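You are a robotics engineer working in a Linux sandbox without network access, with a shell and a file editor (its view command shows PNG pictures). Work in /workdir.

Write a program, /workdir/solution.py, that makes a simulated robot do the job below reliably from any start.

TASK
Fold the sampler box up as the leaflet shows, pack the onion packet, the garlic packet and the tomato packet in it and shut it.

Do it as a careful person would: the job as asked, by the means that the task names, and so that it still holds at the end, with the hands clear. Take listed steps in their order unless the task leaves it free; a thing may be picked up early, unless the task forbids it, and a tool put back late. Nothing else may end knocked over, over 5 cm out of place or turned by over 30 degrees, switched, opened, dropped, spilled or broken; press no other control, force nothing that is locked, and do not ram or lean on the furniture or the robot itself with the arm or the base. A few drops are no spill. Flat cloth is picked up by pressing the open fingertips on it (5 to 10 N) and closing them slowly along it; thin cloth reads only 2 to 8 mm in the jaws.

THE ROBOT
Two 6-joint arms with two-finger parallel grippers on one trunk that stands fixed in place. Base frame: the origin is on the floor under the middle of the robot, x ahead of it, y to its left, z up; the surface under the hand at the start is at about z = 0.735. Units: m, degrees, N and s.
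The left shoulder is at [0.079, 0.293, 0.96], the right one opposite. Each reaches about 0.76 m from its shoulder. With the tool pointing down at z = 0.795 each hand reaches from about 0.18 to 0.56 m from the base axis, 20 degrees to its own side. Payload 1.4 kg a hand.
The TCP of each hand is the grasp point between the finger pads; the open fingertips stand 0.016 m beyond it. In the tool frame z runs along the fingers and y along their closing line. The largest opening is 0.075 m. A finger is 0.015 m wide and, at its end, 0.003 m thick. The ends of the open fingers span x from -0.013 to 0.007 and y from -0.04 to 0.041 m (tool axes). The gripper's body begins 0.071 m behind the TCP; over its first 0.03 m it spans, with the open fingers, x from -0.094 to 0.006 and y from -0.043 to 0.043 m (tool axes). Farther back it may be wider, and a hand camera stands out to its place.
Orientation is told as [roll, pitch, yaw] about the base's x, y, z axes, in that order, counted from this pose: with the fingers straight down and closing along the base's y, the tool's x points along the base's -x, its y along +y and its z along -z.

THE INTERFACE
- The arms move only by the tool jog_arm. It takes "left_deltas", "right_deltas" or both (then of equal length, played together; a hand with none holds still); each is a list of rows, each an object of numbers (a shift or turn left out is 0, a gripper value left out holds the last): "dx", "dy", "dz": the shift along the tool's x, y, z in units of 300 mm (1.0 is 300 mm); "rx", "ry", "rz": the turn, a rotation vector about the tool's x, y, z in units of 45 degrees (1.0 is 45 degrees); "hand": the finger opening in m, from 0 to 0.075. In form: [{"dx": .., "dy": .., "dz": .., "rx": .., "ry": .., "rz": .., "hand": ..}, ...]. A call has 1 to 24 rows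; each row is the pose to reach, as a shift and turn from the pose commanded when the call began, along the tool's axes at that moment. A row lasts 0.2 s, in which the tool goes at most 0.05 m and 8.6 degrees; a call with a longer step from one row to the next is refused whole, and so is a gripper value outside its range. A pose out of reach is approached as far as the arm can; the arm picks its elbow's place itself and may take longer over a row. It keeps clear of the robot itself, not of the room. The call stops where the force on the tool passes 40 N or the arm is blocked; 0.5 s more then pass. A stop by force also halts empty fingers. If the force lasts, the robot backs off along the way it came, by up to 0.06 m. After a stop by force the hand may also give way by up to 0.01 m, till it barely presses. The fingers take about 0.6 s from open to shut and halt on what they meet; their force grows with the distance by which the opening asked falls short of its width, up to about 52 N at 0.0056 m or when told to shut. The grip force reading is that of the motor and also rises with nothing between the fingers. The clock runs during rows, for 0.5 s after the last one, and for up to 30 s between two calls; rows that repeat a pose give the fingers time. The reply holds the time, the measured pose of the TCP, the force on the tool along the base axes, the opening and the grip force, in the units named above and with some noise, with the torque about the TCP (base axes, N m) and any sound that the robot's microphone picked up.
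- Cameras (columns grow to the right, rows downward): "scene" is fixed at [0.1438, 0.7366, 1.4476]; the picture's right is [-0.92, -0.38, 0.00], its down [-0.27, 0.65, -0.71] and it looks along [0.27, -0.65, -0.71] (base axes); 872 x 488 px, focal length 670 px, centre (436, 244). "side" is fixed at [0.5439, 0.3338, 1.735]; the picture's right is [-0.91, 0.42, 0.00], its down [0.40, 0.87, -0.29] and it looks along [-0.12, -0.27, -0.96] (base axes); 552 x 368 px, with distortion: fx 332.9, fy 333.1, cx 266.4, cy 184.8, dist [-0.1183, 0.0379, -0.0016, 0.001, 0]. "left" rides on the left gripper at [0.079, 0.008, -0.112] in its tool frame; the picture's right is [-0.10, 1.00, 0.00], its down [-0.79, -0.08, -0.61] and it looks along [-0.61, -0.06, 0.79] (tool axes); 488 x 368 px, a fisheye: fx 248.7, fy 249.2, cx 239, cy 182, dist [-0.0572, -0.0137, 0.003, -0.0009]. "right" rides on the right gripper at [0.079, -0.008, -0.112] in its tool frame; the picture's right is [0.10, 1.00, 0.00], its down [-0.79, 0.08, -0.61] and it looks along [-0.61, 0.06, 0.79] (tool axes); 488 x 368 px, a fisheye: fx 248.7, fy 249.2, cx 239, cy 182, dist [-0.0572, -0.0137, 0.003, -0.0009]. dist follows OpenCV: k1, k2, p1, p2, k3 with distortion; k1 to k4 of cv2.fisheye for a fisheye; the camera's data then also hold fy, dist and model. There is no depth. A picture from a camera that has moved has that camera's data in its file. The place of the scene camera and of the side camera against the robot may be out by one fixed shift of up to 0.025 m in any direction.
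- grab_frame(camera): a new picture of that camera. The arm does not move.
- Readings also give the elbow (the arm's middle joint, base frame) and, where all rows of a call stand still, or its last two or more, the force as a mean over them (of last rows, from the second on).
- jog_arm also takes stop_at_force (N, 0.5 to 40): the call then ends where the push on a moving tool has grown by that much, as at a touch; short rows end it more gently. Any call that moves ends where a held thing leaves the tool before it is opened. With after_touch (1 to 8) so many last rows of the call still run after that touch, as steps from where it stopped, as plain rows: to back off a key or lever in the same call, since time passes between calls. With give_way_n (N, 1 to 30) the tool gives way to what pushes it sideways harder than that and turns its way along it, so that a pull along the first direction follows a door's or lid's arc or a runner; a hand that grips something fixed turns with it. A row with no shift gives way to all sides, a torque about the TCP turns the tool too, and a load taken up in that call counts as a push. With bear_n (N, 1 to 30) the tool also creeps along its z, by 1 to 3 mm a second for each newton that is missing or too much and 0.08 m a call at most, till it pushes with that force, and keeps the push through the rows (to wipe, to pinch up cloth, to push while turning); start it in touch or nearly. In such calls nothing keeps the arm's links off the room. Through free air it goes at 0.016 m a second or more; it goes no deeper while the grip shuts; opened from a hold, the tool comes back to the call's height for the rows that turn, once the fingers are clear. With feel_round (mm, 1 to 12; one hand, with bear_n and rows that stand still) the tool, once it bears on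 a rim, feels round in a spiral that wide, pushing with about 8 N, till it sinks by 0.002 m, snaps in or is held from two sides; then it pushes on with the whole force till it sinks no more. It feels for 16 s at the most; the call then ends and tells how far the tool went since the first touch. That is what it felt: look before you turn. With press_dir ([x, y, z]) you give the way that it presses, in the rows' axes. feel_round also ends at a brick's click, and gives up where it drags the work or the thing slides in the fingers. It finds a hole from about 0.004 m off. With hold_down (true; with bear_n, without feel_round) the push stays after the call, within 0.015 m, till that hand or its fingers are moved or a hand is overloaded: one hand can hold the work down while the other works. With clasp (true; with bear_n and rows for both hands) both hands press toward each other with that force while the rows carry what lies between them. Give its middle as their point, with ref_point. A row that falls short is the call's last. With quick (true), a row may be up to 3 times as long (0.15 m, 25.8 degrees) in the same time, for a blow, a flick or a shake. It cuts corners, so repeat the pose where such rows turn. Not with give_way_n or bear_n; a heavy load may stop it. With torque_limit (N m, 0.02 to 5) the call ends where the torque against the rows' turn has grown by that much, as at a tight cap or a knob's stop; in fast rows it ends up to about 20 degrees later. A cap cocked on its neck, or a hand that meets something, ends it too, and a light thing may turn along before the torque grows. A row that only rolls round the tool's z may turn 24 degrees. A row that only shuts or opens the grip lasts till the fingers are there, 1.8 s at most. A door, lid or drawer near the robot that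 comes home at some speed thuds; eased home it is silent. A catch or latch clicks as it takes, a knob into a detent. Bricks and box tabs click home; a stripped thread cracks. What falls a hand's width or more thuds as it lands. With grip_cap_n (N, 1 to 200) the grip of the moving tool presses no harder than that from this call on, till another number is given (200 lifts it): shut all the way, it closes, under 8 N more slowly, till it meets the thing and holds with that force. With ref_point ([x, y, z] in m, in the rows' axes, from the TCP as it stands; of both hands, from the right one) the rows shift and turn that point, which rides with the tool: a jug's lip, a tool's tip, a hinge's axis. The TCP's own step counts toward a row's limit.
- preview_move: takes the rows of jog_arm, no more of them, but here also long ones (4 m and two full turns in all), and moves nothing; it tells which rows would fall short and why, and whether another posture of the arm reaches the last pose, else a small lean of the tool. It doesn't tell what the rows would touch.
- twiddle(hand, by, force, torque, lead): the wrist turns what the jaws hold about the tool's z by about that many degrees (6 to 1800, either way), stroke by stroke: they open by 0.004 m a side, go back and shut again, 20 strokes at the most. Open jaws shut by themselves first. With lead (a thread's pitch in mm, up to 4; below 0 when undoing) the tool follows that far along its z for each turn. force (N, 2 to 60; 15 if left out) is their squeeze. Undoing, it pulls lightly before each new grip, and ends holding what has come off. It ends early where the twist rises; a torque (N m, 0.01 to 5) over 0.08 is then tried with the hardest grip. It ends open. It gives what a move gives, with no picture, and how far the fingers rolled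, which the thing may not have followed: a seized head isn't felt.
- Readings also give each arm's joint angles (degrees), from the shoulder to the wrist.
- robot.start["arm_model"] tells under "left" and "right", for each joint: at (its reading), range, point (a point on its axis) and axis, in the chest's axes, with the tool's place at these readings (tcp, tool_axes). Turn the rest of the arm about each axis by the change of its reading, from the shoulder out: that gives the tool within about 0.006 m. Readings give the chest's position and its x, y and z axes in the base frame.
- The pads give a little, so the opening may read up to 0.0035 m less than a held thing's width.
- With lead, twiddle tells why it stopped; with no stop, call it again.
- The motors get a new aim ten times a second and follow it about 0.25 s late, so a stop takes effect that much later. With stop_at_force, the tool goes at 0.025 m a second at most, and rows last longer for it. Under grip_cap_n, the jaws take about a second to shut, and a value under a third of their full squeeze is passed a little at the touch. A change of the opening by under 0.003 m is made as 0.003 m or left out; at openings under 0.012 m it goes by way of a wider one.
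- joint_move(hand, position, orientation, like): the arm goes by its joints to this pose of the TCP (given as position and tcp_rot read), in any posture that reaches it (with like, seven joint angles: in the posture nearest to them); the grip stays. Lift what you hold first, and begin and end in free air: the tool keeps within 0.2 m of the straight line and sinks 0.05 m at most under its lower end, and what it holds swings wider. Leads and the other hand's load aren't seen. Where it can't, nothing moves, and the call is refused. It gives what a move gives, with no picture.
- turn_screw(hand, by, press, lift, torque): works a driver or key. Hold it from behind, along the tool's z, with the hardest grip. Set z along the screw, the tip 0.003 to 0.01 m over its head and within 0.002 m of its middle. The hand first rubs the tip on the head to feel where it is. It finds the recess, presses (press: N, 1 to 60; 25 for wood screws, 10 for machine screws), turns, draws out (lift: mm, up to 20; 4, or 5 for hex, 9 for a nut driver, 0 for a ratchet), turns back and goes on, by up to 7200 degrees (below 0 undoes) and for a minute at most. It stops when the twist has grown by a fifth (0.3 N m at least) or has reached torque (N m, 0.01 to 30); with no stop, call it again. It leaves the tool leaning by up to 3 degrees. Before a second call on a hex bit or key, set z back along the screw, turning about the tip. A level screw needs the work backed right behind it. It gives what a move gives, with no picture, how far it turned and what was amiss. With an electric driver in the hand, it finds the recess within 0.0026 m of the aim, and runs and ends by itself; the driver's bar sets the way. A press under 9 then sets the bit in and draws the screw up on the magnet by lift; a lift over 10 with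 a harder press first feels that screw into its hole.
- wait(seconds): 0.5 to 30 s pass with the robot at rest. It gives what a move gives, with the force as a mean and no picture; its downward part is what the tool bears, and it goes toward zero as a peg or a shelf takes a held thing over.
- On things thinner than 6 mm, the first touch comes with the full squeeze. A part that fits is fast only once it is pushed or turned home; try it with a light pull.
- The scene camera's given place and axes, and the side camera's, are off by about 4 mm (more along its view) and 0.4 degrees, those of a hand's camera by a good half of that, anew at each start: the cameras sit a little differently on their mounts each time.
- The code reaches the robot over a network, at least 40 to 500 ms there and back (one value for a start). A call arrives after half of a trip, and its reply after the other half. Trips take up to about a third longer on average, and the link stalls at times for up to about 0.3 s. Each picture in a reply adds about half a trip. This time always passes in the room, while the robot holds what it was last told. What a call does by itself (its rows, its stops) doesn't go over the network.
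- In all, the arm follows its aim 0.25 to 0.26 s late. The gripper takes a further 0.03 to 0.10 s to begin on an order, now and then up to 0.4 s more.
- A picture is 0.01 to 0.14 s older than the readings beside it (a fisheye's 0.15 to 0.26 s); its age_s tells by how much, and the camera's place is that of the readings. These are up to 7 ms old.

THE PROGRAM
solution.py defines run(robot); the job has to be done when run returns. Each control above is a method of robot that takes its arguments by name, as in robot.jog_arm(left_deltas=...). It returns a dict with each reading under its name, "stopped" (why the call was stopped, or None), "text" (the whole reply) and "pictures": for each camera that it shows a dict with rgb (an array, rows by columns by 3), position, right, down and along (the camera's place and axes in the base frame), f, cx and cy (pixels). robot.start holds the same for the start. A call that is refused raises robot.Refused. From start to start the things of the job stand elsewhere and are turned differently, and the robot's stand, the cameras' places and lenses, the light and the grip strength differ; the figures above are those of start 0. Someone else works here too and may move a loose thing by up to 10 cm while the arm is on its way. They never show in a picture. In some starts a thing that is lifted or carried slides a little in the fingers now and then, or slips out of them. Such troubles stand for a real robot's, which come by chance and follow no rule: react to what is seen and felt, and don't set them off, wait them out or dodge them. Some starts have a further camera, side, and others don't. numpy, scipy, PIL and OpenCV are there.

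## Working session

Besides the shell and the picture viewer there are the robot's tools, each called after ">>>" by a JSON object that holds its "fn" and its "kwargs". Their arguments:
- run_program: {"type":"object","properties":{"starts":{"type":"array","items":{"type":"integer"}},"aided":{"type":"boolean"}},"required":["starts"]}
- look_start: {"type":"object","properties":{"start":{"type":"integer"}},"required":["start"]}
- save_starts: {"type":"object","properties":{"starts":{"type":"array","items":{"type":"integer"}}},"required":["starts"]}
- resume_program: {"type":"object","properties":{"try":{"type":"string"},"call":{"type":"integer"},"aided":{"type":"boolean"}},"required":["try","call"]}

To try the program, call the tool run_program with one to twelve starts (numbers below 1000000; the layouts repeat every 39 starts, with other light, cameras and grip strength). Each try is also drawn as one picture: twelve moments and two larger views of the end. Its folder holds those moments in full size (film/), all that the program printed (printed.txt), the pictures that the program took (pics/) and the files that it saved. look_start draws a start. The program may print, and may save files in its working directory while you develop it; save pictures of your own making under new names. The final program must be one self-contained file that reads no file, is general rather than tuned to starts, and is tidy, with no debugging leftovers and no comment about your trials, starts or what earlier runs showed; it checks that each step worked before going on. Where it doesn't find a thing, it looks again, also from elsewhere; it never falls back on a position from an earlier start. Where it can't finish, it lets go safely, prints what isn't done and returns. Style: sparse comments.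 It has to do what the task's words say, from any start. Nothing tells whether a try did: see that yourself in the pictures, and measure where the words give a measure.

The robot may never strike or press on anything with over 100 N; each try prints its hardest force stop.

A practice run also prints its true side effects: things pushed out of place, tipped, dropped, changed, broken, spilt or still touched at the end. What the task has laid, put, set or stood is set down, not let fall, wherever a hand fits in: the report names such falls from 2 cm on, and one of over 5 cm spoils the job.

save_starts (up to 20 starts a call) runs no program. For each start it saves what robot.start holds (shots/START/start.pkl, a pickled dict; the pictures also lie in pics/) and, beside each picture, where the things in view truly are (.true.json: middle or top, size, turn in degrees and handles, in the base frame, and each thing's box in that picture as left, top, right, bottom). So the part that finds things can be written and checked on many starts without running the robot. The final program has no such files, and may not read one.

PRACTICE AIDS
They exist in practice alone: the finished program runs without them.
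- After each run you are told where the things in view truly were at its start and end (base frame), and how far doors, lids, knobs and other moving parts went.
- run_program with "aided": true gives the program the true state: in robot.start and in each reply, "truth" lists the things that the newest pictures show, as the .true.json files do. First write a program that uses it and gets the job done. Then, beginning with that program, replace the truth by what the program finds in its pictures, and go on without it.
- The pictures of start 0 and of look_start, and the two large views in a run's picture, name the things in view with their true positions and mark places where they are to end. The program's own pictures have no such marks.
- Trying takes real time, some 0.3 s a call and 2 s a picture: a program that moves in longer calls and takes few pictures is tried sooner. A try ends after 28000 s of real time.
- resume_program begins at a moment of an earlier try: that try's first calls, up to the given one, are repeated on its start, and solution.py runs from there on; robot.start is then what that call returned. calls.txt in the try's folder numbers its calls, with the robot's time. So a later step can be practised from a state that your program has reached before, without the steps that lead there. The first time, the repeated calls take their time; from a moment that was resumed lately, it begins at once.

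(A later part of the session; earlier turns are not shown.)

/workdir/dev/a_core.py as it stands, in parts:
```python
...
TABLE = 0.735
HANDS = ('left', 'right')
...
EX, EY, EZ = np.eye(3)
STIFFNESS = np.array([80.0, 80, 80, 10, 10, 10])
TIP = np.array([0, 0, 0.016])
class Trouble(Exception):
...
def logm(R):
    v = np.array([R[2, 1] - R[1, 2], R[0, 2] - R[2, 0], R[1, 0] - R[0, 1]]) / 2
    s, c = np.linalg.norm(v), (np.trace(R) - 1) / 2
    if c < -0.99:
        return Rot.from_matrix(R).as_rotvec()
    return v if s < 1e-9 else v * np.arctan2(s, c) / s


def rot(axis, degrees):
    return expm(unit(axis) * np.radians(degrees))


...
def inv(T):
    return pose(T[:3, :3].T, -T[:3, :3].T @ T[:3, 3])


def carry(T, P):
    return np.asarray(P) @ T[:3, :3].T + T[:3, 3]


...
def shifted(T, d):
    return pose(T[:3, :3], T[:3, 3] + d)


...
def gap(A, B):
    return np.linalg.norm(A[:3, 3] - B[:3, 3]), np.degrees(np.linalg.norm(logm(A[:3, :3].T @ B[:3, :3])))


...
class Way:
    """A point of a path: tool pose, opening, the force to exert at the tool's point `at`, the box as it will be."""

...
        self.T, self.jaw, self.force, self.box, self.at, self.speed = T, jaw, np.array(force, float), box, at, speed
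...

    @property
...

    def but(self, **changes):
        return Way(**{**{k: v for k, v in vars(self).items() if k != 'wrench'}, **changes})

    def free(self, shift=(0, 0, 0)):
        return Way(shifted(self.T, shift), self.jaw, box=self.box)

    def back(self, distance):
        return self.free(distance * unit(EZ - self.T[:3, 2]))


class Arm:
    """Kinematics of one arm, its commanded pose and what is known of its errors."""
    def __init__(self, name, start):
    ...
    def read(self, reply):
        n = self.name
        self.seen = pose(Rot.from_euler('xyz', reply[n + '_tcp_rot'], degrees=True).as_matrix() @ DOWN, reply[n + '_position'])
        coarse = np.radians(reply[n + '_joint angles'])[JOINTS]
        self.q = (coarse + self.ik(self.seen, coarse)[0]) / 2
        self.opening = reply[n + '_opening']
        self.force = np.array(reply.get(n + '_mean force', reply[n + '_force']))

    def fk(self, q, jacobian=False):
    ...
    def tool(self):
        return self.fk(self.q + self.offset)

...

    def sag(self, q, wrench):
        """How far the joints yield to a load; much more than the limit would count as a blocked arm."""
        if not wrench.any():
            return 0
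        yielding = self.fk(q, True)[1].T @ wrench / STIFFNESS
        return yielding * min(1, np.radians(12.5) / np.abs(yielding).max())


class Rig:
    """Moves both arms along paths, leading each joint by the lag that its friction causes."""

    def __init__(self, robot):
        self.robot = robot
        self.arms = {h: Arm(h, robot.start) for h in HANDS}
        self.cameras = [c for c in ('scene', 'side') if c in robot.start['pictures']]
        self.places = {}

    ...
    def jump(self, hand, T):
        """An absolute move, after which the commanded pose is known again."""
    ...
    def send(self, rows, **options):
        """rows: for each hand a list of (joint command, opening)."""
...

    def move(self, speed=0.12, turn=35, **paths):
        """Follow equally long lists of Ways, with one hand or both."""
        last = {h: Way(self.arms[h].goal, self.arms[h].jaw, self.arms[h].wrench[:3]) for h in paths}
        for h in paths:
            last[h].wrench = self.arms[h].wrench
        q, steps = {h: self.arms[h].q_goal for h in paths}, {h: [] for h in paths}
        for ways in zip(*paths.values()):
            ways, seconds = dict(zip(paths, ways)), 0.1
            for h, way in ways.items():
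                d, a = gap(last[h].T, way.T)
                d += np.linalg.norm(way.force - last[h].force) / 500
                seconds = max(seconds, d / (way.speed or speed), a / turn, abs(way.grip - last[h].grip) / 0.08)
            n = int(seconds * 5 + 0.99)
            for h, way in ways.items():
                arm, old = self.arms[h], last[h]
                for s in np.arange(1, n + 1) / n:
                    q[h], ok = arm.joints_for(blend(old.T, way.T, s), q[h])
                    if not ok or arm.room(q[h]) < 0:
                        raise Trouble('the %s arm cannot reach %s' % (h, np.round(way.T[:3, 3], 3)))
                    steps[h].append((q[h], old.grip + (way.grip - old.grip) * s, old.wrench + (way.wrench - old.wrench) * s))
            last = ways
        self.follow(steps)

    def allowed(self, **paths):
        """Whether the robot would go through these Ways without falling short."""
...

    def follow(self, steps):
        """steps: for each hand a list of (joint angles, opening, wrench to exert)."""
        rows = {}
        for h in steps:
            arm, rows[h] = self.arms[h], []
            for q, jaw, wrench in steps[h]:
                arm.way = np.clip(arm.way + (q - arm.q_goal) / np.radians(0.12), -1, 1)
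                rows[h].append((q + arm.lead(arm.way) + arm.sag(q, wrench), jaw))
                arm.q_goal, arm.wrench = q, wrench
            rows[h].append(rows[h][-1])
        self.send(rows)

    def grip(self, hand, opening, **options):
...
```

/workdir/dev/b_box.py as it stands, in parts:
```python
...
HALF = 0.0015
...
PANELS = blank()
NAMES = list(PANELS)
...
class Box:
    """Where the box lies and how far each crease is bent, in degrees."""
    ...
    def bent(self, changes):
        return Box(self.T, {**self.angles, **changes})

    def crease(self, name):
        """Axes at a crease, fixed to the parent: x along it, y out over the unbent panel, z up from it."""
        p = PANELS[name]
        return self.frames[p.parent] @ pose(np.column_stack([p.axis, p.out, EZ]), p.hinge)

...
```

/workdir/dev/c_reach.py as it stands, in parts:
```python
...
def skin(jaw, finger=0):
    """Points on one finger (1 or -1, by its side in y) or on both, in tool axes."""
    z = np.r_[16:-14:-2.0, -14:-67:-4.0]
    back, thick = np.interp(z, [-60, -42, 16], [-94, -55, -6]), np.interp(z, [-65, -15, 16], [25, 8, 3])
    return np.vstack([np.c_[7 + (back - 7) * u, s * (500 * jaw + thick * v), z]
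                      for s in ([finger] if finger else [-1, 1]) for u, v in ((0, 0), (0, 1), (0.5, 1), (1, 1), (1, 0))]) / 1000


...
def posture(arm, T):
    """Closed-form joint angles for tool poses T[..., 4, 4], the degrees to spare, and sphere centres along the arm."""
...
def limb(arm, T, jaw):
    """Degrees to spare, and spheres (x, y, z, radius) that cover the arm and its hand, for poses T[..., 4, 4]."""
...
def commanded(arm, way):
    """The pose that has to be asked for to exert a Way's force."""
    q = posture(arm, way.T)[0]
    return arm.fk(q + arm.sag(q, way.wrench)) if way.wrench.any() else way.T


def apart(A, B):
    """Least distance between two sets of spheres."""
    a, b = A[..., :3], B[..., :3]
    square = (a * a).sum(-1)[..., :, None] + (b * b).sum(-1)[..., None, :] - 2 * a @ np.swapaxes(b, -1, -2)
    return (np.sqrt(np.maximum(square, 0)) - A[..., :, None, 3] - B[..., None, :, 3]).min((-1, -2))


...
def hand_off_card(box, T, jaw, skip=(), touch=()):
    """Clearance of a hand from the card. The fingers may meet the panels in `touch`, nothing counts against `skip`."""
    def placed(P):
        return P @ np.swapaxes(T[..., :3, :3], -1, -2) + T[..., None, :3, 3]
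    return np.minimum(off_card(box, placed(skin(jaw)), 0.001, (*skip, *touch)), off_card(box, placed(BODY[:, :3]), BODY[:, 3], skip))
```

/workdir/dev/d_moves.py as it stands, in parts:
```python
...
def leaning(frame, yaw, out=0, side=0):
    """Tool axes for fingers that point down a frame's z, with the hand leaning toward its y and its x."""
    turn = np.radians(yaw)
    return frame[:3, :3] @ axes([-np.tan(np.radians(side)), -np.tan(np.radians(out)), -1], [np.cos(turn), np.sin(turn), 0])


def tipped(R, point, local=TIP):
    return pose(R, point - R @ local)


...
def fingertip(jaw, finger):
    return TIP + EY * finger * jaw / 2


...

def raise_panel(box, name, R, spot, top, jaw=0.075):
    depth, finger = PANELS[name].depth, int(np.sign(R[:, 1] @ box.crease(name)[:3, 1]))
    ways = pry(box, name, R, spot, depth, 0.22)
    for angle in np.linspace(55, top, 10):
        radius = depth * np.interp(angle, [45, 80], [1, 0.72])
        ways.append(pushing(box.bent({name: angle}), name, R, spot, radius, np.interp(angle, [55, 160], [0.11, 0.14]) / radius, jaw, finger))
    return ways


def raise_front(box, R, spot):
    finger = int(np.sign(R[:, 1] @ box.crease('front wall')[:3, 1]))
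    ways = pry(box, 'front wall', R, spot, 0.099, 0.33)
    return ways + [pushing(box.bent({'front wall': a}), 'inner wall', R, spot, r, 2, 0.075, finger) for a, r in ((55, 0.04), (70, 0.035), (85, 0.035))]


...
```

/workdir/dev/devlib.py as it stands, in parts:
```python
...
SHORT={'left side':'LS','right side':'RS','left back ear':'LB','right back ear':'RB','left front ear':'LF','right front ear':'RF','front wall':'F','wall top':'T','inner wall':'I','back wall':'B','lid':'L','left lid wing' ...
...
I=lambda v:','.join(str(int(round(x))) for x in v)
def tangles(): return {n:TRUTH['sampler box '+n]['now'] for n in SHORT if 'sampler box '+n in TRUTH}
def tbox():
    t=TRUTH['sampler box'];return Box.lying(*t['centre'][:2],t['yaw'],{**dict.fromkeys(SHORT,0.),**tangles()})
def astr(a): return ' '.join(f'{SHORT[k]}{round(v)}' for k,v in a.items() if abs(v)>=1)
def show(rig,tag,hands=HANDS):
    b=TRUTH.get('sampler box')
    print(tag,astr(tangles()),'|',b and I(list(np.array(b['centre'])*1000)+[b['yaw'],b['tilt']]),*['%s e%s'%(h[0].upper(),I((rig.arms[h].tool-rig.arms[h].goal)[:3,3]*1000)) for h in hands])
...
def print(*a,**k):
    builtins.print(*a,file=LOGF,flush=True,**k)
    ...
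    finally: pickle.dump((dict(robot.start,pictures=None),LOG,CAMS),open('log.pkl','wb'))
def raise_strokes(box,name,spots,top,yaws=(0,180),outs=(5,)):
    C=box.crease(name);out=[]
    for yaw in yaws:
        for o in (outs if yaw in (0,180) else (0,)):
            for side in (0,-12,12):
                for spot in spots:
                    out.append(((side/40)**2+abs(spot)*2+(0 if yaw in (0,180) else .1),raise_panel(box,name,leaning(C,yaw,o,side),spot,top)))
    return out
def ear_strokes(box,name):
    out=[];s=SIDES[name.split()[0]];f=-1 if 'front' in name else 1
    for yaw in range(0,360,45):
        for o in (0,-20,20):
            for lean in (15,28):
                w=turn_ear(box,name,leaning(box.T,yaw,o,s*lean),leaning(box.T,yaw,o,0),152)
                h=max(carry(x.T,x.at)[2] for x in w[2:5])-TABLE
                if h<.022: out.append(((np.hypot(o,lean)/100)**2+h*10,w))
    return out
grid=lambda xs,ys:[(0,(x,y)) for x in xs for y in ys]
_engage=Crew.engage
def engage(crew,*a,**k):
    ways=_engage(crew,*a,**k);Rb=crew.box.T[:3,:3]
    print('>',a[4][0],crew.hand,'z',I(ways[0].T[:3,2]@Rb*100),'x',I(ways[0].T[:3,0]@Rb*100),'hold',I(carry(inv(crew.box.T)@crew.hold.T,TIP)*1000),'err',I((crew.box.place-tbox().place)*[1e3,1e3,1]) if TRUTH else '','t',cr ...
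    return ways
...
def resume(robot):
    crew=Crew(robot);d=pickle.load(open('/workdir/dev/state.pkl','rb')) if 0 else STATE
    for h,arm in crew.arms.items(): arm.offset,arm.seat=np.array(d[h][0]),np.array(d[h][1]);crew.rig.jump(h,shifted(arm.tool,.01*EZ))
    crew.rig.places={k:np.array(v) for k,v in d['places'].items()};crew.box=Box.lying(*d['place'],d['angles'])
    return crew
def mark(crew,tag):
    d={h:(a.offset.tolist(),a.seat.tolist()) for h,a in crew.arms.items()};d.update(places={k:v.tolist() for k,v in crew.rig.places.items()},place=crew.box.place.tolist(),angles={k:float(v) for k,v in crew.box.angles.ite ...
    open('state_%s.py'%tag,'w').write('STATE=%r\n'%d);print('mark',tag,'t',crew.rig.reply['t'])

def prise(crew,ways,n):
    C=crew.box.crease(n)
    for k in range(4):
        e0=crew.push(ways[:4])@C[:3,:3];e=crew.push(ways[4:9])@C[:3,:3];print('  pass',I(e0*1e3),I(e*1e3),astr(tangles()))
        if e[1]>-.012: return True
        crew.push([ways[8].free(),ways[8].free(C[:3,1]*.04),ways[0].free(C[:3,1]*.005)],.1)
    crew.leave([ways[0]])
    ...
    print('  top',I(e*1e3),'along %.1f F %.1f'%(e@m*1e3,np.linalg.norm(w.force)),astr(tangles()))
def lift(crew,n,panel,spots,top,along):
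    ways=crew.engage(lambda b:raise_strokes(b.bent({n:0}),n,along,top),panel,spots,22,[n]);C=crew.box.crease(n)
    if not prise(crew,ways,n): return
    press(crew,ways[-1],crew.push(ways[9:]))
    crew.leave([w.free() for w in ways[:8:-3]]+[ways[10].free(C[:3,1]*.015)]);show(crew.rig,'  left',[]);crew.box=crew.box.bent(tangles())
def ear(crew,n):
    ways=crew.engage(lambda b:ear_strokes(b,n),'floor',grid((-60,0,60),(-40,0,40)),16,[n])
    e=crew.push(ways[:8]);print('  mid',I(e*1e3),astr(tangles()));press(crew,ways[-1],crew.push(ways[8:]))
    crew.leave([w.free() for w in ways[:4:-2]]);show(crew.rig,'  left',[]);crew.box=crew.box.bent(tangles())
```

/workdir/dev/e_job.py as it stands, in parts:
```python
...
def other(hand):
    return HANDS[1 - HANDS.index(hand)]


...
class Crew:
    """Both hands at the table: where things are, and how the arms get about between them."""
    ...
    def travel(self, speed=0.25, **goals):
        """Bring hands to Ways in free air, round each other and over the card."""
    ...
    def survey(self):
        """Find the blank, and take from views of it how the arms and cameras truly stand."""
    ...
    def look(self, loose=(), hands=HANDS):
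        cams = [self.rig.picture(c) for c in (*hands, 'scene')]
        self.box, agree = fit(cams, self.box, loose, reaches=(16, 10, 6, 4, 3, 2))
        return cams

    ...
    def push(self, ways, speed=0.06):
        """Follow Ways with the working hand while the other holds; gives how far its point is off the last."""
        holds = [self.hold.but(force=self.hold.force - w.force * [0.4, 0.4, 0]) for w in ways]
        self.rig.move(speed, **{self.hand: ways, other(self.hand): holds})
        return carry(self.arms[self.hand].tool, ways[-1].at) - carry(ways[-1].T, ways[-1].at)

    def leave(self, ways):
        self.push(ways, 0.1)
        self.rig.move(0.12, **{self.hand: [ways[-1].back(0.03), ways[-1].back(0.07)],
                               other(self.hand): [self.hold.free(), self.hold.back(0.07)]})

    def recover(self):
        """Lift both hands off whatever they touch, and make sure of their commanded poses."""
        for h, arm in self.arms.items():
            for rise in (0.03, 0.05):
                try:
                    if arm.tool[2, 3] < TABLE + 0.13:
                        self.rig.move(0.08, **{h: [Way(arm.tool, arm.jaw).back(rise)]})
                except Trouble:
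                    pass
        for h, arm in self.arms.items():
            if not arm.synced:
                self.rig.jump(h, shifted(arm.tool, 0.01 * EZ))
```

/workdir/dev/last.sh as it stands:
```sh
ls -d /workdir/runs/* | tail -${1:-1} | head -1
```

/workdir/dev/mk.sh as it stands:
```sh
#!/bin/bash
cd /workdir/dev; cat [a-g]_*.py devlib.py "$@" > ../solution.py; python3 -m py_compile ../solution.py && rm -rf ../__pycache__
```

```bash
cd /workdir/dev; python3 - <<'E'
s=open('a_core.py').read()
s=s.replace('''    def __init__(self, T, jaw=0.0, force=(0, 0, 0), box=None, at=TIP, speed=None):
        self.T, self.jaw, self.force, self.box, self.at, self.speed = T, jaw, np.array(force, float), box, at, speed
        self.wrench = np.r_[force, np.cross(T[:3, :3] @ at, force)]
''','''    def __init__(self, T, jaw=0.0, force=(0, 0, 0), box=None, at=TIP, speed=None, torque=0, shut=False):
        self.T, self.jaw, self.force, self.box, self.at, self.speed = T, jaw, np.array(force, float), box, at, speed
        self.torque, self.shut = torque, shut
        self.wrench = np.r_[force, np.cross(T[:3, :3] @ at, force) + torque]

    @property
    def grip(self):
        return 0.0 if self.shut else self.jaw
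''')
s=s.replace("abs(way.jaw - last[h].jaw) / 0.08)","abs(way.grip - last[h].grip) / 0.08)")
s=s.replace("old.jaw + (way.jaw - old.jaw) * s,","old.grip + (way.grip - old.grip) * s,")
open('a_core.py','w').write(s)
E
cat > x8.py <<'E'
def nip(box,name,R0,spot,N,H,top=40):
    C,depth=box.crease(name),PANELS[name].depth
    finger=int(np.sign(R0[:,1]@C[:3,1]));a=.075-depth-.009
    A=carry(C,[spot,-a,HALF])
    def way(jaw,lean,n,outer,h,angle=0,speed=None,shut=False):
        R=rot(C[:3,0],lean)@R0;tip=fingertip(jaw,-finger)
        T=tipped(R,A,tip);T[2,3]+=A[2]-carry(T,skin(jaw,-finger))[:,2].min()
        return Way(T,jaw,(outer-n)*EZ-h*C[:3,1],box.bent({name:angle}),tip,speed,C[:3,0]*outer*jaw,shut)
    down=way(.075,-2.3,2,-2,0,speed=.015)
    ways=[down.free(.006*EZ),down,way(.075,-2.3,N,-3,0),way(a+depth,-2.6,N,-3,.35*H,shut=True)]
    T=PANELS[name].V@PANELS[name].axis
    for angle,lift in ((5,3),(15,5),(25,4),(top,1)):
        e=depth*np.array([np.cos(np.radians(angle)),np.sin(np.radians(angle))])+[a,-.003]
        ways.append(way(round(np.hypot(*e),4),np.degrees(np.arctan2(e[1],e[0])),N,lift,.35*H,angle,shut=True))
    return ways
def main(robot):
    crew=resume(robot);rig=crew.rig
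    for n,N,H,split in (('left side',24,13,1),('right side',24,13,0),('left lid wing',24,13,0),('right lid wing',24,13,0),('lid flap',26,16,0)):
      try:
        b=crew.box;C=b.crease(n);opts=[]
        for h,arm in crew.arms.items():
            for yaw in (0,180):
                for side in (0,-12,12,-25,25):
                    ws=nip(b,n,leaning(C,yaw,0,side),0,N,H)
                    sp=min(min(limb(arm,w.T,w.jaw)[0],limb(arm,commanded(arm,w),w.jaw)[0]) for w in ws)
                    opts.append((min(sp,20)-abs(side)/3,sp,h,side,ws))
        _,sp,h,side,ws=max(opts,key=lambda o:o[0]);print(n,h,side,round(sp))
        if sp<3: continue
        arm=crew.arms[h]
        crew.travel(**{h:ws[0].back(.07),other(h):Way(crew.parks[other(h)],.075)})
        rig.move(.08,**{h:ws[:3]})
        rig.send({h:[(arm.q_cmd,0)]*6},grip_cap_n=H);rig.move(.05,**{h:[ws[3]]})
        def rep(w): print('  ',w.box.angles[n],'jaw %.1f/%.1f'%(arm.opening*1e3,w.jaw*1e3),rig.reply[h+'_grip_force'],'e',I((carry(arm.tool,fingertip(arm.opening,np.sign(w.at[1])))-carry(w.T,w.at))@C[:3,:3]*1e3),'rot',I(np.degrees(logm(arm.tool[:3,:3]@w.T[:3,:3].T))@C[:3,:3]),'F',I(arm.force@C[:3,:3]),astr(tangles()),I(tbox().place*[1e3,1e3,1]))
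        rep(ws[3])
        for part in ([[w] for w in ws[4:]] if split else [ws[4:]]): rig.move(.05,15,**{h:part});rep(part[-1])
        w=ws[-1].but(shut=False,jaw=.075,force=(0,0,-3),torque=0)
        rig.send({h:[(arm.q_cmd,.075)]*2},grip_cap_n=200);rig.move(.1,**{h:[w,w.free(.03*EZ),w.free(.08*EZ)]});show(rig,'  left',[]);crew.box=crew.box.bent(tangles())
      except Trouble as e: print(e,astr(tangles()));crew.recover();rig.grip(h,.075)
E
./mk.sh x8.py s4_survey.py
```

```text
(no output)
```

>>> {"fn": "resume_program", "kwargs": {"try": "runs/020_start4", "call": 25, "aided": true}}

```text
start 4: the program ran to its end; ended at 113 s after 32 calls; force stops 1, the hardest at 40 N; side effects: none; picture: runs/028_start4/film.png
truly, at the start (base frame, m): sampler box middle [0.376, 0.166, 0.736], turned -103.0 degrees; onion packet middle [0.359, -0.12, 0.751], turned -35.0 degrees; sampler box inside top [0.378, 0.166, 0.738], turned -103.0 degrees; garlic packet middle [0.433, -0.167, 0.751], turned -32.0 degrees; tomato packet middle [0.508, -0.213, 0.751], turned -29.0 degrees; sampler box right front ear middle [0.257, 0.07, 0.736], turned to -0.0 degrees (shut 90.0, open 0.0); sampler box right side middle [0.349, 0.049, 0.736], turned to 0.0 degrees (shut 90.0, open 0.0); sampler box front wall middle [0.286, 0.187, 0.736], turned to -0.0 degrees (shut 90.0, open 0.0); packet tray middle [0.433, -0.167, 0.74], turned -122.0 degrees; sampler box wall top middle [0.259, 0.193, 0.736], turned to -0.0 degrees (shut 90.0, open 0.0); sampler box inner wall middle [0.234, 0.199, 0.736], turned to -0.0 degrees (shut 90.0, open 0.0); sampler box right back ear middle [0.439, 0.029, 0.736], turned to 0.0 degrees (shut 90.0, open 0.0); sampler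 box back wall middle [0.467, 0.146, 0.736], turned to -0.0 degrees (shut 90.0, open 0.0); sampler box left front ear middle [0.31, 0.304, 0.736], turned to -0.0 degrees (shut 90.0, open 0.0); sampler box left side middle [0.403, 0.284, 0.736], turned to 0.0 degrees (shut 90.0, open 0.0); sampler box left back ear middle [0.493, 0.263, 0.736], turned to 0.0 degrees (shut 90.0, open 0.0)
truly, at the end (base frame, m): sampler box middle [0.371, 0.166, 0.737], turned -103.0 degrees; onion packet middle [0.359, -0.12, 0.751], turned -35.0 degrees; sampler box inside top [0.372, 0.165, 0.738], turned -103.0 degrees; garlic packet middle [0.433, -0.167, 0.751], turned -32.0 degrees; tomato packet middle [0.508, -0.213, 0.751], turned -29.0 degrees; sampler box right lid wing middle [0.524, 0.017, 0.737], turned to 0.4 degrees (shut 90.0, open 0.0); sampler box right back ear middle [0.433, 0.028, 0.737], turned to 0.2 degrees (shut 90.0, open 0.0); sampler box lid middle [0.546, 0.125, 0.737], turned to 0.0 degrees (shut 90.0, open 0.0); sampler box back wall middle [0.461, 0.145, 0.737], turned to -0.0 degrees (shut 90.0, open 0.0); sampler box lid flap middle [0.627, 0.106, 0.737], turned to 0.2 degrees (shut 90.0, open 0.0); sampler box right side middle [0.343, 0.049, 0.737], turned to 0.2 degrees (shut 90.0, open 0.0); sampler box left lid wing middle [0.574, 0.231, 0.737], turned to 0.9 degrees (shut 90.0, open 0.0); packet tray middle [0.433, -0.167, 0.74], turned -122.0 degrees; sampler box left back ear middle [0.488, 0.261, 0.742], turned to 0.1 degrees (shut 90.0, open 0.0); sampler box right front ear middle [0.251, 0.07, 0.737], turned to 0.0 degrees (shut 90.0, open 0.0); sampler box left side middle [0.398, 0.282, 0.742], turned to 14.5 degrees (shut 90.0,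 open 0.0)
truly, parts that move: sampler box right front ear turns from 90 (shut) to 0 (open) degrees: -0 at the start, -0 to 0.1 on the way, 0 at the end; sampler box right side turns from 90 (shut) to 0 (open) degrees: 0 at the start, 0 to 0.2 on the way, 0.2 at the end; sampler box front wall turns from 90 (shut) to 0 (open) degrees: -0 at the start, -0 to -0 on the way, 0 at the end; sampler box wall top turns from 90 (shut) to 0 (open) degrees: -0 at the start, -0 to -0 on the way, -0 at the end; sampler box inner wall turns from 90 (shut) to 0 (open) degrees: -0 at the start, -0 to -0 on the way, -0 at the end; sampler box right back ear turns from 90 (shut) to 0 (open) degrees: 0 at the start, 0 to 0.2 on the way, 0.2 at the end; sampler box back wall turns from 90 (shut) to 0 (open) degrees: -0 at the start, -0.2 to 0.1 on the way, -0 at the end; sampler box left front ear turns from 90 (shut) to 0 (open) degrees: -0 at the start, -0 to -0 on the way, -0 at the end
```

```bash
cd /workdir/dev; cat $(./last.sh)/log.txt
```

```text
left side left 0 42
   0 jaw 64.8/66.0 7.4 e -3,2,-4 rot 0,0,0 F 2,5,26  377,170,-103
   5 jaw 64.4/65.8 15.1 e 0,3,-3 rot 1,0,0 F 2,6,18 LS6 377,170,-103
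   15 jaw 63.8/65.0 11.4 e 0,2,-3 rot 0,0,0 F 4,5,15 LS16 377,170,-103
   25 jaw 61.6/63.9 9.7 e -1,3,-3 rot 0,0,0 F -2,6,18 LS26 377,169,-103
   40 jaw 58.1/61.4 9.7 e -1,3,-4 rot 0,0,0 F -3,7,20 LS40 377,169,-103
  left LS14 | 377,168,736,-103,0
right side left 0 42
stopped in row 1 (left hand): the force on the tool passed its limit at 40 N (the readings are from after the stop); the commanded pose is now the measured one LS14
left lid wing left -25 37
stopped in row 1 (left hand): the arm was blocked (hand on something outside); the commanded pose is now the measured one LS14 LW1
right lid wing left 25 24
stopped in row 14 (left hand): the arm was blocked (hand on something outside); the commanded pose is now the measured one LS14
lid flap left 0 -82
```

```bash
cd /workdir/dev; cat > t7.py <<'E'
from off import *
st,LOG,CAMS=pickle.load(open(sys.argv[1]+'/log.pkl','rb'));arms={h:Arm(h,st) for h in HANDS}
I=lambda v:','.join(str(int(round(x))) for x in v)
for i,e in enumerate(LOG):
    if any(x['r']['stopped'] for x in LOG[i:i+3]):
        print(i,e['r']['t'],end=' ')
        for h in sys.argv[2:] or HANDS:
            a=e['arms'][h];fk=arms[h].fk;l,la=gap(fk(a['q']),fk(a['qc']));print(h[0],'F',I(e['r'][h+'_force']),'w',I(a['w'][:3]),'tool',I(a['tool'][:3,3]*1e3),'lag',I([l*1e3,la]),'dq',I(np.degrees(a['qc']-a['q'])),'jaw',e['r'][h+'_opening'],end=' ')
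        print((e['r']['stopped'] or '')[11:70])
E
python3 t7.py $(./last.sh) left
```

```text
12 77.4 l F -7,6,0 w 0,0,0 tool 355,51,831 lag 6,1 dq 0,1,-1,1,-1,1 jaw 0.075 
13 80.9 l F 0,0,29 w 0,0,-27 tool 354,51,749 lag 64,2 dq 0,7,3,-10,-2,0 jaw 0.0748 
14 82.5 l F 1,-1,4 w 0,0,-27 tool 355,52,751 lag 66,2 dq 0,8,3,-10,-2,0 jaw 0.0664 row 1 (left hand): the force on the tool passed its limit a
19 90.6 l F -10,1,0 w 0,0,0 tool 568,232,831 lag 9,1 dq 0,1,-1,-1,-1,-1 jaw 0.075 
20 94.3 l F 0,1,28 w 0,0,-27 tool 568,230,741 lag 145,22 dq 0,10,5,7,5,-1 jaw 0.0749 
21 96.1 l F 2,2,8 w 0,0,-27 tool 576,227,751 lag 158,24 dq 0,11,6,7,5,-2 jaw 0.064 row 1 (left hand): the arm was blocked (hand on something o
25 102.0 l F 0,0,0 w 0,0,0 tool 539,234,799 lag 11,1 dq 0,-1,-1,0,0,0 jaw 0.075 
26 104.8 l F -8,6,0 w 0,0,0 tool 520,24,831 lag 7,2 dq 0,2,-2,1,1,1 jaw 0.075 
27 108.5 l F 2,-1,5 w 0,0,-27 tool 529,26,752 lag 160,23 dq 0,11,6,5,-5,1 jaw 0.075 row 14 (left hand): the arm was blocked (hand on something 
```

```bash
cd /workdir/dev; python3 - <<'E'
s=open('a_core.py').read()
a=s.index('    def sag(');b=s.index('class Rig')
s=s[:a]+'''    def bearable(self, q, wrench):
        """How far the joints yield to a load, and the share of it at which the arm does not yet count as blocked."""
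        J = self.fk(q, True)[1]
        yielding = J.T @ wrench / STIFFNESS
        return yielding, 1 / max(1, np.abs(yielding).max() / np.radians(12.5), np.linalg.norm(J[:3] @ yielding) / 0.115)

    def sag(self, q, wrench):
        return np.multiply(*self.bearable(q, wrench)) if wrench.any() else 0


'''+s[b:]
s=s.replace("def move(self, speed=0.12, turn=35, **paths):","def move(self, speed=0.12, turn=35, squeeze=None, **paths):")
s=s.replace("        self.follow(steps)\n\n    def allowed","        self.follow(steps, **({'grip_cap_n': squeeze} if squeeze else {}))\n\n    def allowed")
s=s.replace("def follow(self, steps):","def follow(self, steps, **options):").replace("        self.send(rows)\n","        self.send(rows, **options)\n")
s=s.replace("            last[h].wrench = self.arms[h].wrench\n","            last[h].wrench = self.arms[h].wrench\n")
open('a_core.py','w').write(s)

s=open('d_moves.py').read()
a=s.index('def raise_panel(');b=s.index('def raise_front(')
s=s[:a]+'''class Nip:
    """One fingertip stands on the card behind a crease while the other finger draws the panel up toward it."""

    def __init__(self, box, name, R, spot, stand):
        self.box, self.name, self.R, self.stand = box, name, R, stand
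        self.C = box.crease(name)
        self.finger, self.foot = -int(np.sign(R[:, 1] @ self.C[:3, 1])), carry(self.C, [spot, -stand, HALF])

    def way(self, jaw, lean, angle, down, inward=0, lift=0, **more):
        jaw = round(min(jaw, 0.075), 4)
        tip = fingertip(jaw, self.finger)
        T = tipped(rot(self.C[:3, 0], lean) @ self.R, self.foot, tip)
        T[2, 3] += self.foot[2] - carry(T, skin(jaw, self.finger))[:, 2].min()
        force = -down * EZ - inward * self.C[:3, 1]
        return Way(T, jaw, force, self.box.bent({self.name: angle}), tip, torque=self.C[:3, 0] * lift * jaw, **more)

    def land(self, lean, lift):
        angle = self.box.angles[self.name]
        first = self.way(0.075, lean, angle, 3, 0, lift, speed=0.015)
        return [first.free(0.006 * EZ), first, self.way(0.075, lean, angle, 14, 0, 1.5 * lift)]


def break_crease(box, name, R, spot):
    """A lying panel is caught by its edge, and rises as the hand leans over."""
    depth, lift = PANELS[name].depth, 7 if name == 'lid flap' else 4.5
    nip = Nip(box, name, R, spot, 0.066 - depth)
    ways = nip.land(-2.3, -2) + [nip.way(0.066, -2.6, 0, 23, 5, -3, shut=True)]
    for angle, share in ((5, 0.6), (15, 1), (25, 0.8), (40, 0.2), (52, 0)):
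        x, z = nip.stand + depth * np.cos(np.radians(angle)), depth * np.sin(np.radians(angle)) - 2 * HALF
        ways.append(nip.way(np.hypot(x, z), np.degrees(np.arctan2(z, x)), angle, 21, 5, share * lift, shut=True))
    return ways


def fold_over(box, name, R, spot, top):
    """The pad gets behind a raised panel, and the closing jaws lay it over."""
    depth, rest = PANELS[name].depth, np.radians(box.angles[name])
    first = np.interp(box.angles[name], [35, 80], [-0.04, 0.25])
    stand = min(0.05, (0.069 - depth * np.cos(rest - first)) / np.cos(first))
    last = np.arcsin(min(0.66, 0.021 / stand))
    nip, grasp = Nip(box, name, R, spot, stand), depth * np.sin(rest - first) - stand * np.sin(first)
    ways = nip.land(np.degrees(first), -1.0 * (first < 0))
    for lean in np.linspace(first, last, 5):
        across = np.arcsin(min(0.9, (grasp + stand * np.sin(lean)) / depth))
        ways.append(nip.way(stand * np.cos(lean) + depth * np.cos(across) - 0.001, np.degrees(lean), np.degrees(lean + across), 21, 2, 1))
    for angle in np.linspace(last + across, np.radians(top), 5)[1:]:
        reach = stand * np.cos(last) + depth * np.cos(angle - last) + HALF
        jaw = max(reach, (HALF + stand * np.sin(angle) + 0.0035 * np.cos(angle)) / np.sin(angle - last))
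        ways.append(nip.way(jaw - 0.001, np.degrees(last), np.degrees(angle), 21, 2))
    return ways


'''+s[b:]
open('d_moves.py','w').write(s)

s=open('e_job.py').read()
a=s.index('    def engage(')
s=s[:a]+'''    def single(self, strokes, touch, banned=()):
        """The stroke and the hand for it that leave most room, with the other hand parked."""
        best = (-np.inf,)
        for hand, arm in self.arms.items():
            parked = limb(self.arms[other(hand)], self.parks[other(hand)], 0.075)[1]
            for cost, ways in strokes:
                T = np.array([w.T for w in ways] + [ways[0].free(0.07 * EZ).T])
                spare, spheres = limb(arm, T, 0.075)
                value = -cost - max(1 - spare.min() / 25, 0) ** 2
                if spare.min() < 4 or value < best[0] or any(gap(T[0], B)[0] < 0.003 for B in banned):
                    continue
                loaded = max(ways, key=lambda w: np.linalg.norm(w.force))
                value -= 2 * (1 - arm.bearable(posture(arm, loaded.T)[0], loaded.wrench)[1])
                spare = limb(arm, np.array([commanded(arm, w) for w in ways[2::2]]), 0.075)[0].min()
                clear = min(hand_off_card(w.box, w.T, w.jaw, touch=touch) for w in ways[::2])
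                value -= max(1 - clear / 0.012, 0) ** 2
                if value > best[0] and spare > 3 and clear > 0.002 and apart(spheres, parked).min() > 0.02:
                    best = (value, hand, ways)
        return best

    def approach(self, strokes, touch):
        """Bring one hand over the start of a stroke. `strokes` makes them for a box."""
        banned = []
        for _ in range(6):
            planned = self.box
            choice = self.single(strokes(planned), touch, banned)
            if len(choice) == 1:
                break
            _, hand, ways = choice
            self.travel(**{hand: ways[0].free(0.07 * EZ), other(hand): Way(self.parks[other(hand)], 0.075)})
            self.look(hands=[hand])
            d, a = gap(planned.T, self.box.T)
            if d + a / 300 > 0.02:
                continue
            ways = [w.but(T=self.box.T @ inv(planned.T) @ w.T, box=Box(self.box.T, w.box.angles)) for w in ways]
            if self.rig.allowed(**{hand: ways}):
                return hand, ways
            banned.append(ways[0].T)
        raise Trouble('no way to set a hand to the %s' % touch[0])

'''+s[a:]
open('e_job.py','w').write(s)

s=open('devlib.py').read()
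s=s[:s.index('def lift(')]+s[s.index('def ear(crew'):]
a=s.index('def raise_strokes');b=s.index('def ear_strokes');s=s[:a]+s[b:]
s+='''
def nips(fn,box,n,*a):
    C=box.crease(n);mid=.005*(1 if 'left' in n else -1)*0
    return [((side/40)**2+abs(spot)*3,fn(box,n,leaning(C,yaw,0,side),spot,*a)) for yaw in (0,180) for side in (0,-12,12,-24,24) for spot in ((0,) if 'wing' in n else (0,-.03,.03))]
def rep(crew,h,w,n):
    arm=crew.arms[h];C=crew.box.crease(n)
    print('  ',round(w.box.angles[n]),'jaw %.1f/%.1f'%(arm.opening*1e3,w.jaw*1e3),crew.rig.reply[h+'_grip_force'],'e',I((carry(arm.tool,fingertip(arm.opening,np.sign(w.at[1])))-carry(w.T,w.at))@C[:3,:3]*1e3),'F',I(arm.force@C[:3,:3]),SHORT[n],round(tangles()[n]))
def letgo(crew,h,w,n):
    C=crew.box.crease(n);f=np.sign(w.at[1]);tip=fingertip(.075,f)
    o=Way(tipped(w.T[:3,:3],carry(w.T,w.at),tip),.075,(0,0,-6),at=tip)
    crew.rig.move(.1,squeeze=200,**{h:[o,o.free(),o.free(-.03*o.T[:3,2]),o.free(-.04*o.T[:3,2]+.04*EZ)]});crew.box=crew.box.bent(tangles());show(crew.rig,'  left',[])
def brk(crew,n):
    rig=crew.rig;h,ws=crew.approach(lambda b:nips(break_crease,b.bent({n:0}),n),[n,PANELS[n].parent]);print('>',n,h,'z',I(ws[0].T[:3,2]@crew.box.T[:3,:3]*100),'t',rig.reply['t'])
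    rig.move(.08,**{h:ws[:3]});rig.grip(h,0,grip_cap_n=5);rep(crew,h,ws[3],n)
    rig.move(.06,squeeze=15 if n=='lid flap' else 12,**{h:ws[3:4]});rig.move(.06,18,**{h:ws[4:]});rep(crew,h,ws[-1],n);letgo(crew,h,ws[-1],n)
def over(crew,n,top,secs=4):
    rig=crew.rig;h,ws=crew.approach(lambda b:nips(fold_over,b,n,top),[n,PANELS[n].parent]);print('>',n,h,'z',I(ws[0].T[:3,2]@crew.box.T[:3,:3]*100),'t',rig.reply['t'])
    rig.move(.08,**{h:ws[:3]});rig.move(.05,20,squeeze=12,**{h:ws[3:8]});rep(crew,h,ws[7],n)
    rig.move(.015,20,**{h:ws[8:]});rep(crew,h,ws[-1],n);rig.rest(secs);letgo(crew,h,ws[-1],n)
'''
open('devlib.py','w').write(s)
E
cat > x3.py <<'E'
def main(robot):
    crew=resume(robot);rig=crew.rig
    for n,top in (('left side',138),('right side',138),('left lid wing',165),('right lid wing',165),('lid flap',165)):
        try: brk(crew,n);over(crew,n,top)
        except Trouble as e: print(e,astr(tangles()));crew.recover();crew.box=crew.box.bent(tangles())
        if n=='right side': mark(crew,'sides')
E
./mk.sh x3.py s4_survey.py
```

```text
(no output)
```

>>> {"fn": "resume_program", "kwargs": {"try": "runs/020_start4", "call": 25, "aided": true}}

```text
start 4: the program ran to its end; ended at 213 s after 77 calls; force stops 0; side effects: sampler right dust is still touched; picture: runs/029_start4/film.png
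truly, at the start (base frame, m): sampler box middle [0.376, 0.166, 0.736], turned -103.0 degrees; onion packet middle [0.359, -0.12, 0.751], turned -35.0 degrees; sampler box inside top [0.378, 0.166, 0.738], turned -103.0 degrees; garlic packet middle [0.433, -0.167, 0.751], turned -32.0 degrees; tomato packet middle [0.508, -0.213, 0.751], turned -29.0 degrees; sampler box right front ear middle [0.257, 0.07, 0.736], turned to -0.0 degrees (shut 90.0, open 0.0); sampler box right side middle [0.349, 0.049, 0.736], turned to 0.0 degrees (shut 90.0, open 0.0); sampler box front wall middle [0.286, 0.187, 0.736], turned to -0.0 degrees (shut 90.0, open 0.0); packet tray middle [0.433, -0.167, 0.74], turned -122.0 degrees; sampler box wall top middle [0.259, 0.193, 0.736], turned to -0.0 degrees (shut 90.0, open 0.0); sampler box inner wall middle [0.234, 0.199, 0.736], turned to -0.0 degrees (shut 90.0, open 0.0); sampler box right back ear middle [0.439, 0.029, 0.736], turned to 0.0 degrees (shut 90.0, open 0.0); sampler box back wall middle [0.467, 0.146, 0.736], turned to -0.0 degrees (shut 90.0, open 0.0); sampler box left front ear middle [0.31, 0.304, 0.736], turned to -0.0 degrees (shut 90.0, open 0.0); sampler box left side middle [0.403, 0.284, 0.736], turned to 0.0 degrees (shut 90.0, open 0.0); sampler box left back ear middle [0.493, 0.263, 0.736], turned to 0.0 degrees (shut 90.0, open 0.0)
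truly, at the end (base frame, m): sampler box middle [0.356, 0.221, 0.797], turned -102.0 degrees; onion packet middle [0.359, -0.12, 0.751], turned -35.0 degrees; sampler box inside top [0.358, 0.221, 0.798], turned -102.0 degrees; garlic packet middle [0.433, -0.167, 0.751], turned -32.0 degrees; tomato packet middle [0.508, -0.213, 0.751], turned -29.0 degrees; sampler box right lid wing middle [0.521, 0.12, 0.867], turned to 85.5 degrees (shut 90.0, open 0.0); sampler box right back ear middle [0.432, 0.137, 0.877], turned to 0.0 degrees (shut 90.0, open 0.0); sampler box lid middle [0.532, 0.181, 0.795], turned to -0.3 degrees (shut 90.0, open 0.0); sampler box back wall middle [0.446, 0.2, 0.796], turned to -0.1 degrees (shut 90.0, open 0.0); sampler box lid flap middle [0.613, 0.163, 0.795], turned to 0.5 degrees (shut 90.0, open 0.0); sampler box right side middle [0.342, 0.158, 0.877], turned to 79.6 degrees (shut 90.0, open 0.0); sampler box left lid wing middle [0.553, 0.262, 0.751], turned to 86.3 degrees (shut 90.0, open 0.0); sampler box left back ear middle [0.466, 0.292, 0.751], turned to -0.5 degrees (shut 90.0, open 0.0); sampler box left side middle [0.376, 0.312, 0.752], turned to 78.2 degrees (shut 90.0, open 0.0); sampler box right front ear middle [0.249, 0.178, 0.878], turned to -0.0 degrees (shut 90.0, open 0.0); sampler box front wall middle [0.265, 0.241, 0.797], turned to 0.1 degrees (shut 90.0, open 0.0)
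truly, parts that move: sampler box right front ear turns from 90 (shut) to 0 (open) degrees: -0 at the start, -8 to 0.1 on the way, -0 at the end; sampler box right side turns from 90 (shut) to 0 (open) degrees: 0 at the start, 0 to 140.1 on the way, 79.6 at the end; sampler box front wall turns from 90 (shut) to 0 (open) degrees: -0 at the start, -0 to 0.2 on the way, 0.1 at the end; sampler box wall top turns from 90 (shut) to 0 (open) degrees: -0 at the start, -0 to -0 on the way, -0 at the end; sampler box inner wall turns from 90 (shut) to 0 (open) degrees: -0 at the start, -0 to -0 on the way, -0 at the end; sampler box right back ear turns from 90 (shut) to 0 (open) degrees: 0 at the start, -8.3 to 0.2 on the way, 0 at the end; sampler box back wall turns from 90 (shut) to 0 (open) degrees: -0 at the start, -0.3 to 0.1 on the way, -0.1 at the end; sampler box left front ear turns from 90 (shut) to 0 (open) degrees: -0 at the start, -5.4 to -0 on the way, -0.5 at the end
```

```bash
cd /workdir/dev; cat $(./last.sh)/log.txt
```

```text
> left side left z 4,0,-100 t 52.9
   0 jaw 71.5/66.0 3.8 e -1,3,-3 F -1,0,17 LS 0
   52 jaw 52.6/58.8 0.1 e 0,3,-5 F -2,8,17 LS 21
  left LS21 | 376,166,736,-103,0
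> left side left z 4,0,-100 t 73.0
   92 jaw 48.2/47.9 0.0 e 0,-1,-5 F -4,6,21 LS 91
   138 jaw 14.6/15.3 5.8 e 0,1,-5 F -4,6,21 LS 136
  left LS79 | 377,168,736,-103,0
> right side left z -4,0,-100 t 93.0
   0 jaw 72.1/66.0 3.2 e 2,2,-3 F 1,-1,17 RS 0
   52 jaw 44.8/58.8 0.0 e 0,2,-4 F -1,6,18 RS 19
  left LS79 RS19 | 378,169,736,-103,0
> right side left z -4,0,-100 t 113.5
   89 jaw 49.6/49.4 0.1 e 0,3,-5 F 1,5,19 RS 85
   138 jaw 17.9/14.9 5.7 e 0,-3,-4 F 3,3,15 RS 137
  left LS79 RS80 | 378,167,736,-103,0
mark sides t 132.4
> left lid wing left z 4,41,-91 t 135.0
   0 jaw 62.8/66.0 5.2 e -8,7,-5 F -3,-2,17 LW 0
   52 jaw 47.8/58.1 5.7 e -8,7,-5 F -2,4,18 LW 43
  left LS78 RS80 LW18 | 378,167,737,-103,0
> left lid wing left z 4,41,-91 t 154.9
   104 jaw 40.4/41.1 0.1 e -7,2,-6 F -4,4,19 LW 96
   165 jaw 6.0/7.1 17.8 e -7,8,-2 F -2,4,18 LW 144
  left LS78 RS80 LW86 | 378,168,737,-103,0
> right lid wing left z -4,41,-91 t 175.3
   0 jaw 63.8/66.0 3.1 e 6,6,-4 F 5,-2,16 RW 0
   52 jaw 34.3/58.1 0.1 e 7,4,-5 F -2,6,12 RW 16
  left LS78 RS80 LW86 RW16 | 378,172,737,-103,0
> right lid wing left z -4,41,-91 t 195.3
   104 jaw 39.1/41.0 1.3 e 9,5,-6 F 3,2,18 RW 96
stopped in row 9 (left hand): the held thing left the tool; the commanded pose is now the measured one LS78 RS80 LW86 RW139
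no way to set a hand to the lid flap LS78 RS80 LW86 RW107
```

```bash
cd /workdir/dev; python3 - <<'E'
s=open('d_moves.py').read()
s=s.replace("(40, 0.2), (52, 0)):","(35, 0.3), (43, 0.1)):")
s=s.replace("np.degrees(lean + across), 21, 2, 1))","np.degrees(lean + across), 22, 3, 1))").replace("np.degrees(angle), 21, 2))","np.degrees(angle), 23, 5))")
open('d_moves.py','w').write(s)
s=open('e_job.py').read()
a=s.index('    def recover(')
s=s[:a]+'''    def recover(self):
        """Open both hands, draw them off whatever they touch, and make sure of their commanded poses."""
        for h, arm in self.arms.items():
            for step in range(4):
                low = arm.tool[2, 3] < TABLE + 0.13
                try:
                    if low and step == 0 and 0.0015 < arm.opening < 0.07:
                        self.rig.move(0.08, squeeze=200, **{h: [Way(arm.tool, min(arm.opening + 0.02, 0.075))] * 2})
                    elif low and step:
                        self.rig.move(0.08, **{h: [Way(arm.tool, arm.jaw).back(0.04)]})
                except Trouble:
                    pass
        for h, arm in self.arms.items():
            if not arm.synced:
                self.rig.jump(h, shifted(arm.tool, 0.01 * EZ))
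'''
open('e_job.py','w').write(s)
s=open('devlib.py').read()
s=s.replace("rig.grip(h,0,grip_cap_n=5);","rig.grip(h,0,grip_cap_n=5);rig.rest(1.5);")
s+='''
def fronts(fn,box,outs):
    C=box.crease('front wall')
    return [((side/40)**2+abs(spot)*3,fn(box,leaning(C,yaw,o,side),spot)) for yaw in (0,180) for o in outs for side in (0,-12,12) for spot in (0,-.02,.02)]
def front(crew):
    n='front wall';rig=crew.rig;T=['front wall','wall top','inner wall'];spots=grid((-70,-35,0,35,70),(0,25))
    ways=crew.engage(lambda b:fronts(raise_front,b,(5,)),'floor',spots,20,T);C=crew.box.crease(n)
    if not prise(crew,ways,n): return
    e=crew.push(ways[9:]);print('  up',I(e*1e3),astr(tangles()))
    crew.leave([w.free() for w in ways[:8:-1]]+[ways[9].free(C[:3,1]*.04)]);show(rig,'  left',[]);crew.box=crew.box.bent(tangles())
def roll(crew):
    rig=crew.rig;T=['front wall','wall top','inner wall'];spots=grid((-70,-35,0,35,70),(0,25))
    ways=crew.engage(lambda b:fronts(roll_front,b,(0,)),'floor',spots,20,T);C=crew.box.crease('front wall');h=crew.hand
    for a,b in ((0,5),(5,6),(6,8),(8,10),(10,12),(12,14),(14,16)):
        e=crew.push(ways[a:b])@C[:3,:3];print('  ',b,I(e*1e3),crew.arms[h].opening,astr(tangles()),rig.reply.get('sound'))
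    rig.grip(h,0,grip_cap_n=25);rig.rest(1.5);print('  sq',crew.arms[h].opening,astr(tangles()),[l for e in LOG[-4:] for l in e['r']['text'].splitlines() if 'lick' in l or 'sound' in l])
    w=ways[-1].but(jaw=.03,force=(0,0,0));rig.move(.08,squeeze=200,**{h:[w,w]});crew.leave([w.free(.045*EZ)]);show(rig,'  left',[]);crew.box=crew.box.bent(tangles())
def attempt(crew,fn,*a):
    try: fn(crew,*a)
    except Trouble as e: print('!',fn.__name__,a,str(e)[:90],astr(tangles()));crew.recover();crew.box=crew.box.bent(tangles())
'''
open('devlib.py','w').write(s)
E
cat > x3.py <<'E'
def main(robot):
    crew=Crew(robot);crew.survey();mark(crew,'survey')
    for n in ('left side','right side'): attempt(crew,brk,n);attempt(crew,over,n,138)
    mark(crew,'sides')
    for n in NAMES:
        if 'ear' in n and crew.box.angles[PANELS[n].parent]>60: attempt(crew,ear,n)
    mark(crew,'ears')
    attempt(crew,front);mark(crew,'front');attempt(crew,roll);mark(crew,'roll')
E
./mk.sh x3.py
```

```text
(no output)
```

>>> {"fn": "run_program", "kwargs": {"starts": [20], "aided": true}}

```text
start 20: the program ran to its end; ended at 160 s after 75 calls; force stops 0; side effects: none; picture: runs/030_start20/film.png
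truly, at the start (base frame, m): sampler box middle [0.342, 0.111, 0.736], turned -12.0 degrees; onion packet middle [0.524, -0.096, 0.751], turned -150.0 degrees; sampler box inside top [0.342, 0.112, 0.738], turned -12.0 degrees; garlic packet middle [0.45, -0.144, 0.751], turned -147.0 degrees; tomato packet middle [0.376, -0.191, 0.751], turned -144.0 degrees; sampler box left side middle [0.224, 0.136, 0.736], turned to 0.0 degrees (shut 90.0, open 0.0); sampler box back wall middle [0.361, 0.201, 0.736], turned to -0.0 degrees (shut 90.0, open 0.0); sampler box left back ear middle [0.244, 0.226, 0.736], turned to 0.0 degrees (shut 90.0, open 0.0); sampler box inner wall middle [0.311, -0.032, 0.736], turned to 0.0 degrees (shut 90.0, open 0.0); sampler box front wall middle [0.322, 0.02, 0.736], turned to -0.0 degrees (shut 90.0, open 0.0); sampler box left front ear middle [0.204, 0.043, 0.736], turned to -0.0 degrees (shut 90.0, open 0.0); sampler box wall top middle [0.317, -0.006, 0.736], turned to -0.0 degrees (shut 90.0, open 0.0); packet tray middle [0.45, -0.144, 0.74], turned 123.0 degrees; sampler box lid middle [0.379, 0.287, 0.736], turned to -0.0 degrees (shut 90.0, open 0.0); sampler box right side middle [0.459, 0.085, 0.736], turned to 0.0 degrees (shut 90.0, open 0.0); sampler box left lid wing middle [0.273, 0.313, 0.736], turned to 0.0 degrees (shut 90.0, open 0.0)
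truly, at the end (base frame, m): sampler box middle [0.32, 0.116, 0.736], turned -12.0 degrees; onion packet middle [0.524, -0.096, 0.751], turned -150.0 degrees; sampler box inside top [0.321, 0.117, 0.738], turned -12.0 degrees; garlic packet middle [0.45, -0.144, 0.751], turned -147.0 degrees; tomato packet middle [0.376, -0.191, 0.751], turned -144.0 degrees; sampler box back wall middle [0.339, 0.206, 0.737], turned to 0.1 degrees (shut 90.0, open 0.0); sampler box inner wall middle [0.291, -0.027, 0.737], turned to -0.7 degrees (shut 90.0, open 0.0); sampler box left side middle [0.203, 0.14, 0.737], turned to 0.1 degrees (shut 90.0, open 0.0); sampler box wall top middle [0.296, -0.002, 0.737], turned to -1.1 degrees (shut 90.0, open 0.0); sampler box left back ear middle [0.222, 0.23, 0.737], turned to 0.2 degrees (shut 90.0, open 0.0); sampler box front wall middle [0.301, 0.025, 0.737], turned to 1.0 degrees (shut 90.0, open 0.0); sampler box right front ear middle [0.405, 0.001, 0.758], turned to 0.1 degrees (shut 90.0, open 0.0); sampler box right side middle [0.424, 0.094, 0.758], turned to 66.7 degrees (shut 90.0, open 0.0); sampler box right back ear middle [0.443, 0.184, 0.758], turned to 0.1 degrees (shut 90.0, open 0.0); sampler box left front ear middle [0.184, 0.047, 0.737], turned to 0.1 degrees (shut 90.0, open 0.0); sampler box lid middle [0.357, 0.292, 0.737], turned to -0.1 degrees (shut 90.0, open 0.0)
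truly, parts that move: sampler box left side turns from 90 (shut) to 0 (open) degrees: 0 at the start, 0 to 0.1 on the way, 0.1 at the end; sampler box back wall turns from 90 (shut) to 0 (open) degrees: -0 at the start, -0 to 0.2 on the way, 0.1 at the end; sampler box left back ear turns from 90 (shut) to 0 (open) degrees: 0 at the start, 0 to 0.2 on the way, 0.2 at the end; sampler box inner wall turns from 90 (shut) to 0 (open) degrees: 0 at the start, -0.7 to 0 on the way, -0.7 at the end; sampler box front wall turns from 90 (shut) to 0 (open) degrees: -0 at the start, -0 to 1 on the way, 1 at the end; sampler box left front ear turns from 90 (shut) to 0 (open) degrees: -0 at the start, -0 to 0.1 on the way, 0.1 at the end; sampler box wall top turns from 90 (shut) to 0 (open) degrees: -0 at the start, -1.1 to -0 on the way, -1.1 at the end; sampler box lid turns from 90 (shut) to 0 (open) degrees: -0 at the start, -0.1 to -0 on the way, -0.1 at the end
```

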